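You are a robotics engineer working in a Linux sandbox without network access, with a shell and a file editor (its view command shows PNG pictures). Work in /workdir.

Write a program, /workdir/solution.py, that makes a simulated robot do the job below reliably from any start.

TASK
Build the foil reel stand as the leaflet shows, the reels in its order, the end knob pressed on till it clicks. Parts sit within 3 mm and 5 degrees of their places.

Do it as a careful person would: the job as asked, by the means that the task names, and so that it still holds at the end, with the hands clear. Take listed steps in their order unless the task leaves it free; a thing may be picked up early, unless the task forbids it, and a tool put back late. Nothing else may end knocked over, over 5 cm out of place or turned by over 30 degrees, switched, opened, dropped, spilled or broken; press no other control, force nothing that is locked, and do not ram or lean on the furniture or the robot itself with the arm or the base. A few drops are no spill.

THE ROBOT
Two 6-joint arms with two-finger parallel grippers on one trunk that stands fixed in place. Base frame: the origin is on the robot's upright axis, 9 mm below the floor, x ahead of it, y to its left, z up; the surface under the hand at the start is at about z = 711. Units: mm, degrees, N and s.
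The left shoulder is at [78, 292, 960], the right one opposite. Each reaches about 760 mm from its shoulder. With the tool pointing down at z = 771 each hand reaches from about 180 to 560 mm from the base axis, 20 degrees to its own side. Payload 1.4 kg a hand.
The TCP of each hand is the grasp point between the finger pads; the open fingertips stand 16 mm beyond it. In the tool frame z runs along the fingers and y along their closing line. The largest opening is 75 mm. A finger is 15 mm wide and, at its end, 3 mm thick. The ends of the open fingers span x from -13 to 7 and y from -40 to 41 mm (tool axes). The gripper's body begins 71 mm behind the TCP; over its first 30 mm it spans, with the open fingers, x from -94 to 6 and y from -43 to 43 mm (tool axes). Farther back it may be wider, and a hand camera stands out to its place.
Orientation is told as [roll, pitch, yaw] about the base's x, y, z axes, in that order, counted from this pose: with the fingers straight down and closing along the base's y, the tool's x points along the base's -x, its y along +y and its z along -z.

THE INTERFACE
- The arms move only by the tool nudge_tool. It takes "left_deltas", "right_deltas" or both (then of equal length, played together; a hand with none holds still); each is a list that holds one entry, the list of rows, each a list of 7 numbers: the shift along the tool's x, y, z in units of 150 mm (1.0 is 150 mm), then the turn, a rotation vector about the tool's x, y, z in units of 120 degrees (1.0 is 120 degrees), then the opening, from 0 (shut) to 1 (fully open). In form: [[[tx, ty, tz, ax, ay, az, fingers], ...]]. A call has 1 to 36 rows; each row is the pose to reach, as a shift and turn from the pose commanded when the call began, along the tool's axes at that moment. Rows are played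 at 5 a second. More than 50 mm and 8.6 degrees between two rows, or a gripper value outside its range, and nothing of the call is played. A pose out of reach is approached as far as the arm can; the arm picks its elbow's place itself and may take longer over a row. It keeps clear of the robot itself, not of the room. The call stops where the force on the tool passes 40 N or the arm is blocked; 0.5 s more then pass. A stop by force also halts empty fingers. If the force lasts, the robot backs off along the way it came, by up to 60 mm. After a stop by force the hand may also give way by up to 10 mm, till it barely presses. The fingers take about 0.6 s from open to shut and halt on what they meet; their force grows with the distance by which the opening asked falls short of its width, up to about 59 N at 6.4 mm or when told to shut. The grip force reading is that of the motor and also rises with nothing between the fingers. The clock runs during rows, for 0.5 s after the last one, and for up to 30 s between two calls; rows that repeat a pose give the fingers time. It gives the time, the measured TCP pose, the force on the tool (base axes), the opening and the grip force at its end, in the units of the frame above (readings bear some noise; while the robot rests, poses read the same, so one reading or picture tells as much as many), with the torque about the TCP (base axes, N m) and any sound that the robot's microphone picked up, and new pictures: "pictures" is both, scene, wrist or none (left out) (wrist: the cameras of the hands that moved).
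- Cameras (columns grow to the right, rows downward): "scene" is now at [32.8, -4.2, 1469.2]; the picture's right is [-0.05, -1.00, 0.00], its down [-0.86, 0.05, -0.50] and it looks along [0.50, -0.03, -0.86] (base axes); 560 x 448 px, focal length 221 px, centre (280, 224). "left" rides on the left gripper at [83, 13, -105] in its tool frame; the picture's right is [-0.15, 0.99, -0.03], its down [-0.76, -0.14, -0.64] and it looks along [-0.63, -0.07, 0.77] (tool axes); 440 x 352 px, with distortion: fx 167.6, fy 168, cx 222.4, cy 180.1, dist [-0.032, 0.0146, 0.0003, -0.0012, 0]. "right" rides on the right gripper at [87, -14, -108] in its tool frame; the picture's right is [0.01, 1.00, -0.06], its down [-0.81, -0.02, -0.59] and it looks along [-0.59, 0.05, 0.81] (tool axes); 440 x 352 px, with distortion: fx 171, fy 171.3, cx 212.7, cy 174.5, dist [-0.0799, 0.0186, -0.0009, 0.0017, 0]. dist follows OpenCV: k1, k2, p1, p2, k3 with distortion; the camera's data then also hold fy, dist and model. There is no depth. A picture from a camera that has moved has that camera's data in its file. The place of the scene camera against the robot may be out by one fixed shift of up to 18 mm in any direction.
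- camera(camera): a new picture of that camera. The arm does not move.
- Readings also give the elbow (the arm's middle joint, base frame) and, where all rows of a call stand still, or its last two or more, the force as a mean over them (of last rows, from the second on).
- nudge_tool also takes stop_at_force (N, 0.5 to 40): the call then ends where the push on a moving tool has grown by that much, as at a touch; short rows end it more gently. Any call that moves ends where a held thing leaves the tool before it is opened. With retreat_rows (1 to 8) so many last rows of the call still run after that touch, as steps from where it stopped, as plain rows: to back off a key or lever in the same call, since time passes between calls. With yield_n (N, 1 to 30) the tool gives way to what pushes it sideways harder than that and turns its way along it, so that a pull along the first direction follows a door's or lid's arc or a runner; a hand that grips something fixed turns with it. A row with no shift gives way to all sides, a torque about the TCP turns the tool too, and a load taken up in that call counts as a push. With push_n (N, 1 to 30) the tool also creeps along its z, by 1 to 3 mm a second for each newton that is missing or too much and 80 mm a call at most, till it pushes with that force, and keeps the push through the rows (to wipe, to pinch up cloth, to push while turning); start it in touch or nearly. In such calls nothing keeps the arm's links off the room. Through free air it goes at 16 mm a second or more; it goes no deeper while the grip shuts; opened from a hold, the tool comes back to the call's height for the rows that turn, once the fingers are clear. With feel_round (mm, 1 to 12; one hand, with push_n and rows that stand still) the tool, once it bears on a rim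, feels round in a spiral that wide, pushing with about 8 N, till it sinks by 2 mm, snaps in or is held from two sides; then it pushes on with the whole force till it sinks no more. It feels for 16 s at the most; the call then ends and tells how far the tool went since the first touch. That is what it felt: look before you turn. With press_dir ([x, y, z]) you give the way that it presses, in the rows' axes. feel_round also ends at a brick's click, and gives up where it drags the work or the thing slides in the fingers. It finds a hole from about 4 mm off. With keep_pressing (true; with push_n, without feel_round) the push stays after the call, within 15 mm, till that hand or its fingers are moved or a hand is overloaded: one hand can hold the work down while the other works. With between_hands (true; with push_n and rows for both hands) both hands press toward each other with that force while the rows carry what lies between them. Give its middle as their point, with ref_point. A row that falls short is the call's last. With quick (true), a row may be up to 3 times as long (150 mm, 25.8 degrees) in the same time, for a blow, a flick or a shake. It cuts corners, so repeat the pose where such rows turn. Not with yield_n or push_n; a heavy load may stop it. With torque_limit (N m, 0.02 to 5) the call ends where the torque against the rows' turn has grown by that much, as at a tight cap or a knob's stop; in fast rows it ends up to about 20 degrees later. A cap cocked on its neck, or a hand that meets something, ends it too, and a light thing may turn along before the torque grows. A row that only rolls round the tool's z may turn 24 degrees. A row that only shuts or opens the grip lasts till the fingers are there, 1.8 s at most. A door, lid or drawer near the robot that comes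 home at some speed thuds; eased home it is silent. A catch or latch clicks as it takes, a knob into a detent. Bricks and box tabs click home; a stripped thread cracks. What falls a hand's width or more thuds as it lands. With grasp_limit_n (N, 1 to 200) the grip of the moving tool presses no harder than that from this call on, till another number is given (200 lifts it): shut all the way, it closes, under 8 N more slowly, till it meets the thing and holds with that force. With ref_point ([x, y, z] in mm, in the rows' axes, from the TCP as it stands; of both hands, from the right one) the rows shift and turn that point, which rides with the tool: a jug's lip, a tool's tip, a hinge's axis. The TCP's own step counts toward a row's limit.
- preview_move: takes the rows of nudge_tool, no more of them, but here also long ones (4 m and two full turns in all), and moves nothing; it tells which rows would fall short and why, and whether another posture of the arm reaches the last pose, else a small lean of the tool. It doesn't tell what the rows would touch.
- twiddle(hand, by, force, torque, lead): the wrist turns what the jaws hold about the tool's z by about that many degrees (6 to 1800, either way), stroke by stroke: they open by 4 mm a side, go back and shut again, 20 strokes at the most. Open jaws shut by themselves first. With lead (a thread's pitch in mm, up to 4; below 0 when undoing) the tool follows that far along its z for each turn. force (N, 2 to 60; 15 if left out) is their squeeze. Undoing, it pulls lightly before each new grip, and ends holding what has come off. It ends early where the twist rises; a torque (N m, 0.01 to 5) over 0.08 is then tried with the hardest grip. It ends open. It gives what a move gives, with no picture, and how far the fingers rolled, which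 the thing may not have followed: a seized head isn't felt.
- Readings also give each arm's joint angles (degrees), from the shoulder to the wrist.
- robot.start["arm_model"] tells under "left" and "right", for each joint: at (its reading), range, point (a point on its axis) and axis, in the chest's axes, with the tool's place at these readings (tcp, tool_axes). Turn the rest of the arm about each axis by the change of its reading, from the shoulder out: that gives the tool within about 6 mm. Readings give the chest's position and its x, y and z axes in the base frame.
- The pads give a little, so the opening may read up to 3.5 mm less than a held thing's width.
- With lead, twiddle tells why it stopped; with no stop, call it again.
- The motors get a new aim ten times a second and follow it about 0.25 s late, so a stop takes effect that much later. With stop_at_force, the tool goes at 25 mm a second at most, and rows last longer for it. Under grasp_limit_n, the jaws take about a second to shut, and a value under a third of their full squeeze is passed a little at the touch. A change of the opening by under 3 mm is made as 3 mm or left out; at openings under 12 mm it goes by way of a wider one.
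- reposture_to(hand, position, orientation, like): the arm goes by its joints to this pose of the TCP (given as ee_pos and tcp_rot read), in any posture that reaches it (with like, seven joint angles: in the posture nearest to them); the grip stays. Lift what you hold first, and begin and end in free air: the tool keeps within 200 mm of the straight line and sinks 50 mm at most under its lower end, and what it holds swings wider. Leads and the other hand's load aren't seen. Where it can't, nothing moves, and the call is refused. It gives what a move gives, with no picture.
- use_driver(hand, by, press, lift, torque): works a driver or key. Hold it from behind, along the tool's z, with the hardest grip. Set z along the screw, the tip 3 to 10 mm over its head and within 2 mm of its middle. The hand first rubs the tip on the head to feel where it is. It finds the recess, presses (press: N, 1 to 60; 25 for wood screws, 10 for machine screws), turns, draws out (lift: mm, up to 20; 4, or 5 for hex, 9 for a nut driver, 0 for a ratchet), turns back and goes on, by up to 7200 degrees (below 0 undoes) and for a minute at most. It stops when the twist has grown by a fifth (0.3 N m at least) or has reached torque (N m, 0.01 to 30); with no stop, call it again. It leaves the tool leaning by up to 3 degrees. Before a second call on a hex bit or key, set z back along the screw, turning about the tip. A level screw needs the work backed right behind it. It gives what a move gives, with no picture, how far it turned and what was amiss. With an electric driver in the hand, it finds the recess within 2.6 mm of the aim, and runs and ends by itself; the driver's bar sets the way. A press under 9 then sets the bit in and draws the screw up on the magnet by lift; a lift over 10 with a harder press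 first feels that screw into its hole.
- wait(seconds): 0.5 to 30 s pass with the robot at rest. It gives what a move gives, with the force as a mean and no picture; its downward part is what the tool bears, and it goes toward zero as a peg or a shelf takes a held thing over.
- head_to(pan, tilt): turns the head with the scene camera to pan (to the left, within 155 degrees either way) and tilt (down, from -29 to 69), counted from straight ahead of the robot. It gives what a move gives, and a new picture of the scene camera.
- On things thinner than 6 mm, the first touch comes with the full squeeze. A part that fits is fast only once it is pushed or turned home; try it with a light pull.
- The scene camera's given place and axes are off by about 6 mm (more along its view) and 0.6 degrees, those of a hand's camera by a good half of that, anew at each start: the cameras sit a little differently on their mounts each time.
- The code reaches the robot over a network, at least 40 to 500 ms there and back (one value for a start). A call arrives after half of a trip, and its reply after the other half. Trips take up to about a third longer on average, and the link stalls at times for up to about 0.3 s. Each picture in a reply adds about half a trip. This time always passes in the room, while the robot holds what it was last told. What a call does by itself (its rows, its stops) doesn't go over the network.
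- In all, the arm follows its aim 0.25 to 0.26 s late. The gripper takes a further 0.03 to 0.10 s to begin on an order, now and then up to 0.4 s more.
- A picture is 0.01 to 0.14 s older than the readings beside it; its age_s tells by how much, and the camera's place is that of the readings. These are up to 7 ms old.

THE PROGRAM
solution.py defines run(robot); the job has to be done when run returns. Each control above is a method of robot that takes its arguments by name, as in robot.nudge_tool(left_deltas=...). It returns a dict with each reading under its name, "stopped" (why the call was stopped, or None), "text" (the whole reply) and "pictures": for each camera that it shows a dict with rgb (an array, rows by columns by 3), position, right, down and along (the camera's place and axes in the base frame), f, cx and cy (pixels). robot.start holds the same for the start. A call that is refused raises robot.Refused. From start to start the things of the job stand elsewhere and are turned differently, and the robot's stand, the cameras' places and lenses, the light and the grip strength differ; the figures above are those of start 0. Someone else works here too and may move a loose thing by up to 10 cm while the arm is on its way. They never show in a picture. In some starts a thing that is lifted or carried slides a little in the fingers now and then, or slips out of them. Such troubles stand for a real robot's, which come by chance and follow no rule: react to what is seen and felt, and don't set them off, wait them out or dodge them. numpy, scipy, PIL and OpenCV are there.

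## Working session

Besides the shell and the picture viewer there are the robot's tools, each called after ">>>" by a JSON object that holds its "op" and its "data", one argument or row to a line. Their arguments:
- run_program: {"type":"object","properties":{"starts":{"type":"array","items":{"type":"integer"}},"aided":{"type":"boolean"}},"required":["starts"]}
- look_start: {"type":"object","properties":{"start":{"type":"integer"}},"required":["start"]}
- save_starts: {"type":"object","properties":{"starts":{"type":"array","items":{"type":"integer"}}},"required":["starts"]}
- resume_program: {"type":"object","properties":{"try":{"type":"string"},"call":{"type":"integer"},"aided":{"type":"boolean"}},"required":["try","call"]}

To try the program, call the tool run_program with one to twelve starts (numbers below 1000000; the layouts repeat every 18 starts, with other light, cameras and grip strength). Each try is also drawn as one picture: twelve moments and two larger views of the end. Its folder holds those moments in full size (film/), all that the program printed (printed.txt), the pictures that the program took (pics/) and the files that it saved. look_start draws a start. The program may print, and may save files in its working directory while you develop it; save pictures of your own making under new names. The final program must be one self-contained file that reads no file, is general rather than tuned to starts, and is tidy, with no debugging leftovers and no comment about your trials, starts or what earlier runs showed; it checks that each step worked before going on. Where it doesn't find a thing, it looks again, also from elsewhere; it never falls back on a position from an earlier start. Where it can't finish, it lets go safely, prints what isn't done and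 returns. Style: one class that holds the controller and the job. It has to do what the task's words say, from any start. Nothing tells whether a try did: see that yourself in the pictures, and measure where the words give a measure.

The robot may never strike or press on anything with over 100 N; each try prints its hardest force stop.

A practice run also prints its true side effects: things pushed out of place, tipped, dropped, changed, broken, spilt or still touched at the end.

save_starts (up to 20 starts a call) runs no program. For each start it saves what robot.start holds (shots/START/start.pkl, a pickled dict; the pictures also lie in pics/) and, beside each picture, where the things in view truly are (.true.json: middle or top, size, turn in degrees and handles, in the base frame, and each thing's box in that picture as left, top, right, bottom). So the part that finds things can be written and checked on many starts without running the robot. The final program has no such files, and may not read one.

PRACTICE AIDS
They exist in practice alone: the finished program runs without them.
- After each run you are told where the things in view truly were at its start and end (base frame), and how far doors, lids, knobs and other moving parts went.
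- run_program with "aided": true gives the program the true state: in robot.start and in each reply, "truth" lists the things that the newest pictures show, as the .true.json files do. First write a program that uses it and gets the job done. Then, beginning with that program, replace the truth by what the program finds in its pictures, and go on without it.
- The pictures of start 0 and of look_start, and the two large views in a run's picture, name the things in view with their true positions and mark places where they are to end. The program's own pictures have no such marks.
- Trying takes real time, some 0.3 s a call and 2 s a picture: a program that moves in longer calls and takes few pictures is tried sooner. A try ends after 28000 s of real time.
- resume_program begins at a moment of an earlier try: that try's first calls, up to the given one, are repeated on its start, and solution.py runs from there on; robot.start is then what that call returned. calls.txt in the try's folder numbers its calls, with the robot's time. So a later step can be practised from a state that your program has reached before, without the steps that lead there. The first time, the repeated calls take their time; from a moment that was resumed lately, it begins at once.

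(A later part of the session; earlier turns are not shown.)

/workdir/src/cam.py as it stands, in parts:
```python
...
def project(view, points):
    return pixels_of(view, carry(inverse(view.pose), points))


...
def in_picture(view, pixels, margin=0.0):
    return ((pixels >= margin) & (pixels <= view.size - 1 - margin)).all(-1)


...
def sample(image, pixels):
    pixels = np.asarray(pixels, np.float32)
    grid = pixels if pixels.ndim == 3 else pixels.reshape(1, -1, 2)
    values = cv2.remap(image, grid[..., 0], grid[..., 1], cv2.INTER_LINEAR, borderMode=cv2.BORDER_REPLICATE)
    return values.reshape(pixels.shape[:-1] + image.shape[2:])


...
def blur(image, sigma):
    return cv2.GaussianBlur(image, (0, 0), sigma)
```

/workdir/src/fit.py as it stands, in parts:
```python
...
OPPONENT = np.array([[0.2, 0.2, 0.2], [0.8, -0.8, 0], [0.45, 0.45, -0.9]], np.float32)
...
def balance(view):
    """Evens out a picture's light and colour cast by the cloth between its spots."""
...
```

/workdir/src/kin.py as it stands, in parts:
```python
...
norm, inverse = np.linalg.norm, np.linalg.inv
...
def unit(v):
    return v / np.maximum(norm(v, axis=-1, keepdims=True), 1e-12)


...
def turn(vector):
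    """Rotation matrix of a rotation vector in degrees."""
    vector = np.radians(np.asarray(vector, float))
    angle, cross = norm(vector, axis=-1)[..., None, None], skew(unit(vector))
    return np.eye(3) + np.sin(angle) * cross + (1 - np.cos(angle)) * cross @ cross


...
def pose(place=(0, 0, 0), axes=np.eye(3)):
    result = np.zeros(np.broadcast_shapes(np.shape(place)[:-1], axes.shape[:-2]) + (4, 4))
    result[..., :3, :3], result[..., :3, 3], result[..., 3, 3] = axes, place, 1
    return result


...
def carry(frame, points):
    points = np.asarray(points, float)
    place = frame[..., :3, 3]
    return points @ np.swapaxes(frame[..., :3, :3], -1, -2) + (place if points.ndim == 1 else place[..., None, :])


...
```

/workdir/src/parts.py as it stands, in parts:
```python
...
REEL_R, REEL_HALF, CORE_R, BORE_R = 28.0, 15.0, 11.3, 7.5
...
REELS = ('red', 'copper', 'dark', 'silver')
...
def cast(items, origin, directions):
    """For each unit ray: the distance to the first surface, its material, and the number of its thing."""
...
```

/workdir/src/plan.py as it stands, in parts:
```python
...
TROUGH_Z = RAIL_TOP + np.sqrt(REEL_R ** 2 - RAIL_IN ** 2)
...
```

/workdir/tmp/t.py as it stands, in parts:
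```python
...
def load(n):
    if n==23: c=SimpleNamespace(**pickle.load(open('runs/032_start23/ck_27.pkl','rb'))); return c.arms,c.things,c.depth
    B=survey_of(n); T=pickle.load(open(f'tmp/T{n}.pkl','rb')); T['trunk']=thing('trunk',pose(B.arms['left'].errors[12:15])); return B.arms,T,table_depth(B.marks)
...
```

View /workdir/tmp/a.png

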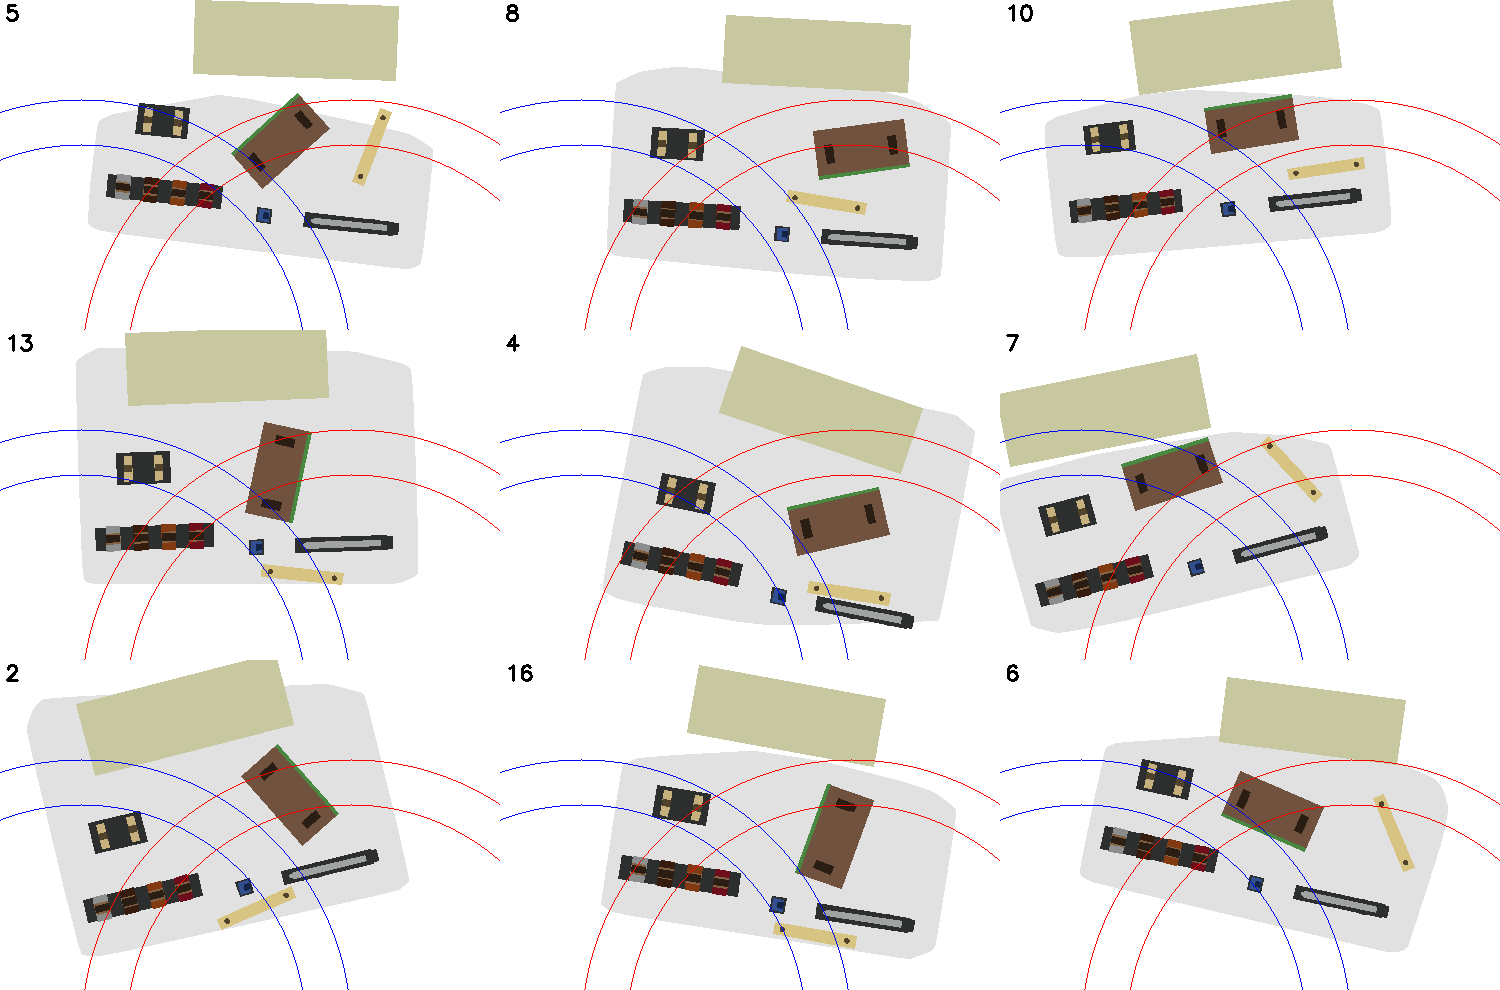

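```bash
cd /workdir && cat >> src/find.py <<'EOF'


def gauge_reel(view, frame, scale, others):
    """How far along its axis a reel lies from this pose, by the band of even colour that its rim makes."""
    eye, xs = view.pose[:3, 3], np.arange(-26, 26.1, 0.25)
    outward = unit(carry(inverse(frame), eye) * [0, 1, 1]) @ turn(np.outer(np.arange(-50, 51, 5), X))
    points = carry(frame, scale * (xs[:, None, None] * X + REEL_R * outward))
    pixels, lines = project(view, points), (points - eye).reshape(-1, 3)
    seen = in_picture(view, pixels, 1) & (cast(others + view.hands, eye, unit(lines))[0] > norm(lines, axis=1) - 8).reshape(pixels.shape[:2])
    colours, core = sample(view.even, pixels) @ OPPONENT.T, seen.all(1) & (np.abs(xs) < 8)
    if core.sum() < 30:
        return None
    band = np.median(colours[core], 0)
    apart = norm(blur(colours - band, 1.0), axis=2).mean(1) / (0.25 * norm(band, axis=1).mean() + 2)
    alike = np.where(seen.all(1), 1 / (1 + apart ** 3), 0.5)
    sums = np.convolve(alike, np.ones(int(8 * REEL_HALF) + 1), 'valid')
    return scale * (sums.argmax() - len(sums) // 2) / 4
EOF
cat > tmp/gr.py <<'EOF'
from lib import *
for d in sys.argv[1:]:
    d=glob.glob('runs/*'+d)[-1]; TR=pickle.load(open(d+'/truth.pkl','rb'))
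    for n in sorted(TR):
        if not os.path.exists(f'{d}/v{n}.pkl'): continue
        v,T=pickle.load(open(f'{d}/v{n}.pkl','rb')); F=T['base'].pose; s=T['base'].scale; U={t['name'].split()[0]:np.array(t['centre']) for t in TR[n]}
        if not all(k in U for k in (*REELS,'reel')): continue
        tr=sorted(((U[k]-U['reel'])@F[:3,:3]).tolist() for k in REELS); tr=np.array(tr)
        if abs(tr[:,1]).max()>4 or tr[:,2].max()>45: continue
        v.rgb=v.rgb.astype(np.float32); balance(v); e=carry(inverse(F),v.pose[:3,3]); o=[]
        for k in range(4):
            x=s*(30*k-45); g=gauge_reel(v,F@pose((x,0,s*(TROUGH_Z+.7))),s,[T['cheek 1'],T['cheek 2'],T['bar']]); o.append('  -  ' if g is None else '%5.1f'%(x+g-tr[k,0]))
        print(n,'eye %4d %4d %4d'%tuple(e),*o,'|',*['%.0f'%x for x in tr[:,0]-s*np.array([-48,-16,16,48])])
EOF
./py tmp/gr.py 032_start18 032_start24
```

```text
178 eye -121  -23  203  -1.7  -1.5  -1.0  -1.0 | -1 0 3 3
182 eye  327 -157  208   -     -     -     -   | -1 0 3 3
190 eye  272  -11  195   -     -     -     -   | -1 0 3 3
192 eye   88 -201  100   -    -1.2  -1.9  -1.7 | -1 0 3 3
238 eye   82   -6  241   -     0.0  -0.7  -1.0 | -3 -5 -6 -8
242 eye  -75 -133  110   -     -     -    -3.2 | -3 -5 -6 -8
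248 eye  234    7  133   -     -     -     -   | -3 -5 -6 -8
253 eye -257    2  138   -     -     -     -   | -3 -5 -6 -8
277 eye -223    2  145   -     -     -     -   | -3 -5 -6 -8
281 eye  138  -14  218   0.2   0.7   0.2   0.4 | -3 -5 -6 -8
286 eye  144  -13  148  -0.9   -     -     -   | -3 -5 -7 -7
291 eye  154  -14  215  -0.4   0.3   0.3   -   | -3 -5 -7 2
293 eye  142  -14  221  -0.2   0.3   0.6  -0.9 | -3 -5 -7 2
296 eye  141  -15  149   0.6   -     -     -   | -3 -5 -7 1
302 eye  154  -15  218  -0.2  -0.0  -0.1   -   | -2 -4 -6 0
304 eye  130  -21  231  -0.2   0.2   0.4   0.0 | -2 -4 -6 0
309 eye  133  -19  163   -     0.1   1.3   -   | -2 -4 -6 1
318 eye  147  -21  230  -1.3  -0.7  -0.5  -2.0 | -1 -3 -5 2
320 eye  112  -14  221  -1.1  -0.7  -0.2  -1.5 | -1 -3 -5 2
323 eye  111  -18  148  -0.9  -2.0  -0.1   -   | -2 -3 -5 2
332 eye  117  -17  217  -1.0  -1.6  -1.8  -1.4 | -2 -3 2 2
334 eye  106    9  180  -0.6  -1.1  -1.6  -0.9 | -2 -3 2 2
341 eye  109    3  110   -     -     -     -   | -2 -3 2 2
346 eye  112    2  177  -1.3  -1.5  -2.1  -1.4 | -2 0 2 2
349 eye -137   -4  189   -    -2.5  -2.3  -1.1 | -2 0 2 2
355 eye -134   -1  120   -     -     -     -   | -2 0 2 2
359 eye -134   -1  188   -    -0.8  -0.9   0.0 | -2 0 2 2
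361 eye -140  -29  216  -1.4  -1.1  -0.9  -0.2 | -2 0 2 2
365 eye -140  -27  150   -     -     0.4   -   | -1 0 2 2
369 eye -141  -27  219  -2.2  -0.8  -0.6  -0.1 | -1 0 2 2
373 eye  286  -86   87   -     -     -     -   | -1 0 2 2
380 eye  133    4  173   -     -     -     -   | -1 0 2 2
390 eye  135    5  181   -     -     -     -   | -1 0 2 2
190 eye -122  -34  201  -0.5   0.5   1.0   2.8 | -3 -3 3 2
194 eye  476   45  109   -     -     -     -   | -3 -3 3 2
201 eye  422    7   94   -     -     -     -   | -3 -3 3 2
203 eye   41 -122  131   -     -     -     -   | -3 -3 3 2
276 eye  233    4  137   -     -     -     -   | 0 -1 -3 -5
280 eye  -27 -142  120   -     -     -    -2.9 | 0 -1 -3 -5
```

```bash
cd /workdir && ./lg 24 400 | sed -n '/CK .* spindle/,/CK 277/p' | awk '/offset spindle/{split($4,a,"[");if (a[2]+0>7||1) last=$0; next} /fit base/{print $1,$4,$5,"|",last; next} !/slide/{print}' | sed 's/offset spindle//' | cut -c1-90; ./lg 24 400 | grep -E 'offset cheek|fit cheek|==' | cut -c1-70; ./py tr.py 032_start24 190 280 spindle
```

```text
 == CK 191 spindle t 348.9
 194 fit spindle 0.80/71 [5.6 -0.1 0 0 0 0.2]
 197 settle [-2.8 2.6 -0.7 0.5 0.7 -0.3] 2 ->1.0
 198 fingers right 0 23.9 54.0 [-0.1 0 0 ]
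203 0.93/201 [2.4 | 
 203 fit spindle 0.80/53 [-2.7 0.4 1.8 0.5 1.1 0.6]
 207 settle [0.7 -0.8 0.6 -0.2 -0.3 0.5] 2 ->1.1
209 0.94/130 [-0.9 |  208  [1.6 0.7 -0.2 0.1 -0.2 -0.4]
211 0.95/132 [0 |  210  [-0.3 0.9 0.6 0 0.2 -0.2]
213 0.94/133 [0 |  212  [0.5 0.6 1 -0.1 0.1 -0.4]
215 0.96/134 [0 |  214  [-0.3 1.7 1.1 0.2 0 0 ]
217 0.98/132 [-0.3 |  216  [1.6 0.9 1.2 -0.2 0 -0.4]
219 0.86/134 [0.1 |  218  [-0.7 1.4 1.2 0.3 0.1 -0.3]
221 0.86/134 [0.1 |  220  [0.6 1.3 1.2 0.4 0.2 -0.3]
223 0.86/134 [0.1 |  222  [0.6 1.2 1.6 0 0.1 -0.4]
225 0.85/132 [-0.2 |  224  [1.3 1.1 1.8 0 -0.2 -0.2]
227 0.85/134 [0.1 |  226  [0.4 1 1.5 0.1 0.2 -0.3]
229 0.85/132 [-0.1 |  228  [0.8 1.1 1.9 -0.1 0 -0.3]
231 0.84/124 [0 |  230  [0.3 1 2 0 -0.1 -0.4]
233 0.82/122 [-6.4 |  232  [2.9 2.3 1.6 0 0 -0.5]
 239 settle [-3 -1.2 -2.9 -0.1 0.8 0.1] 5 ->6.8
241 0.83/120 [-0.1 |  240  [7.3 1.4 1.2 -0.5 -0.6 -0.4]
243 0.84/112 [-0.9 |  242  [2.4 1.5 1.6 -0.1 -0.5 -0.4]
245 0.85/106 [-6.8 |  244  [-0.4 1.7 1.7 -0.4 0 -0.5]
 251 settle [-5.1 -3.2 -2.4 -0.3 1 -0.1] 5 ->9.1
253 0.97/104 [-0.2 |  252  [2.4 2.2 2.5 -0.1 0.3 -0.3]
255 0.97/104 [-0.3 |  254  [2.7 1.7 2.2 -0.2 0.3 -0.4]
257 0.98/104 [-0.1 |  256  [2.9 1.8 2.3 -0.2 0.2 -0.4]
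259 0.96/104 [-1.2 |  258  [1.4 2.2 2.7 -0.1 0 -0.4]
261 0.96/106 [-1.4 |  260  [1 2.2 2.7 -0.1 -0.3 -0.6]
263 0.95/108 [-1.5 |  262  [0.4 2.5 2.7 0.1 -0.2 -0.4]
265 0.94/108 [-0.2 |  264  [1.7 2.4 2.8 0.1 -0.1 -0.4]
267 0.94/108 [-0.1 |  266  [1.8 2.3 2.8 0 -0.1 -0.5]
269 0.88/112 [-4.5 |  268  [-2.9 2.6 2.9 -0.1 0.1 -0.6]
271 0.90/110 [-0.2 |  270  [1.3 2.6 2.9 -0.1 0.2 -0.5]
273 0.71/113 [-5 |  272  [-4.1 3.7 3.3 0.5 0.1 -0.2]
 274 fingers right 38.9 39.1 0.1 [2.4 3.2 0.3]
276 0.95/232 [1.2 |  273  [0.9 3.6 3.3 0.5 0.1 -0.2]
 276 fit spindle 1.00/36 [-1.3 0.6 -0.4 0 -0.1 0.4]
 == CK 277 knob t 453.2
 == CK 29 base t 71.1
 == CK 43 cheek 1 t 96.7
 46 fit cheek 0.99/101 [-0.2 -0.2 0.8 0 0 0.1]
 53 fit cheek 0.98/113 [0 -0.6 3.5 0.1 -0.4 -0.1]
 56 offset cheek [0 -0.8 -7.1 0.7 -0.7 -0.5]
 59 offset cheek [0.4 0.1 1.8 0.1 -0.2 0.2]
 62 fit cheek 0.99/92 [0.2 -0.2 0.8 0.3 -0.2 0.4]
 == CK 63 cheek 2 t 134.9
 65 fit cheek 0.96/100 [0.4 -0.1 0.7 0 0 0.1]
 71 fit cheek 0.86/111 [-2.5 -0.4 0.8 0 -1.3 0 ]
 77 offset cheek [0.4 1.5 -5.3 1.4 0.3 0.6]
 80 offset cheek [0.1 1.2 2 0.4 0.1 0.1]
 83 fit cheek 0.94/112 [0.2 -0.1 0.1 0.1 -1.1 -0.1]
 86 offset cheek [0.1 1.5 -10.7 -0.6 0.5 0.5]
 89 offset cheek [1.1 2.5 2.3 0.5 0.3 -0.1]
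 92 fit cheek 0.88/113 [-0.4 -0.1 0.2 0 0.2 0 ]
 97 offset cheek [1.1 1.5 -5.7 1.1 0.2 0.5]
 100 offset cheek [1.4 1.2 2.1 0.5 0.3 -0.2]
 103 fit cheek 0.90/109 [0.4 0 -0.1 0 -0.6 0 ]
 108 offset cheek [0.4 0.7 -10.3 -0.6 0.7 0.5]
 111 offset cheek [0.9 1.7 1.5 0.2 0.3 -0.2]
 114 fit cheek 0.99/89 [0.9 -0.5 0.6 0.3 -0.2 0 ]
 == CK 115 red t 223.9
 == CK 134 dark t 252.9
 == CK 152 copper t 287.0
 == CK 173 silver t 317.5
 == CK 191 spindle t 348.9
 == CK 277 knob t 453.2
190 l None | spindle 2.0,-1.7,0.6 t90
194 r None | spindle 7.3,-0.3,0.6 t90
201 r spindle | spindle 2.3,1.0,-0.4 t90
203 l None | spindle 1.9,-0.3,-0.4 t90
276 r None | spindle -3.2,-0.3,-0.3 t90
280 l None | spindle -3.2,-0.3,-0.3 t90
```

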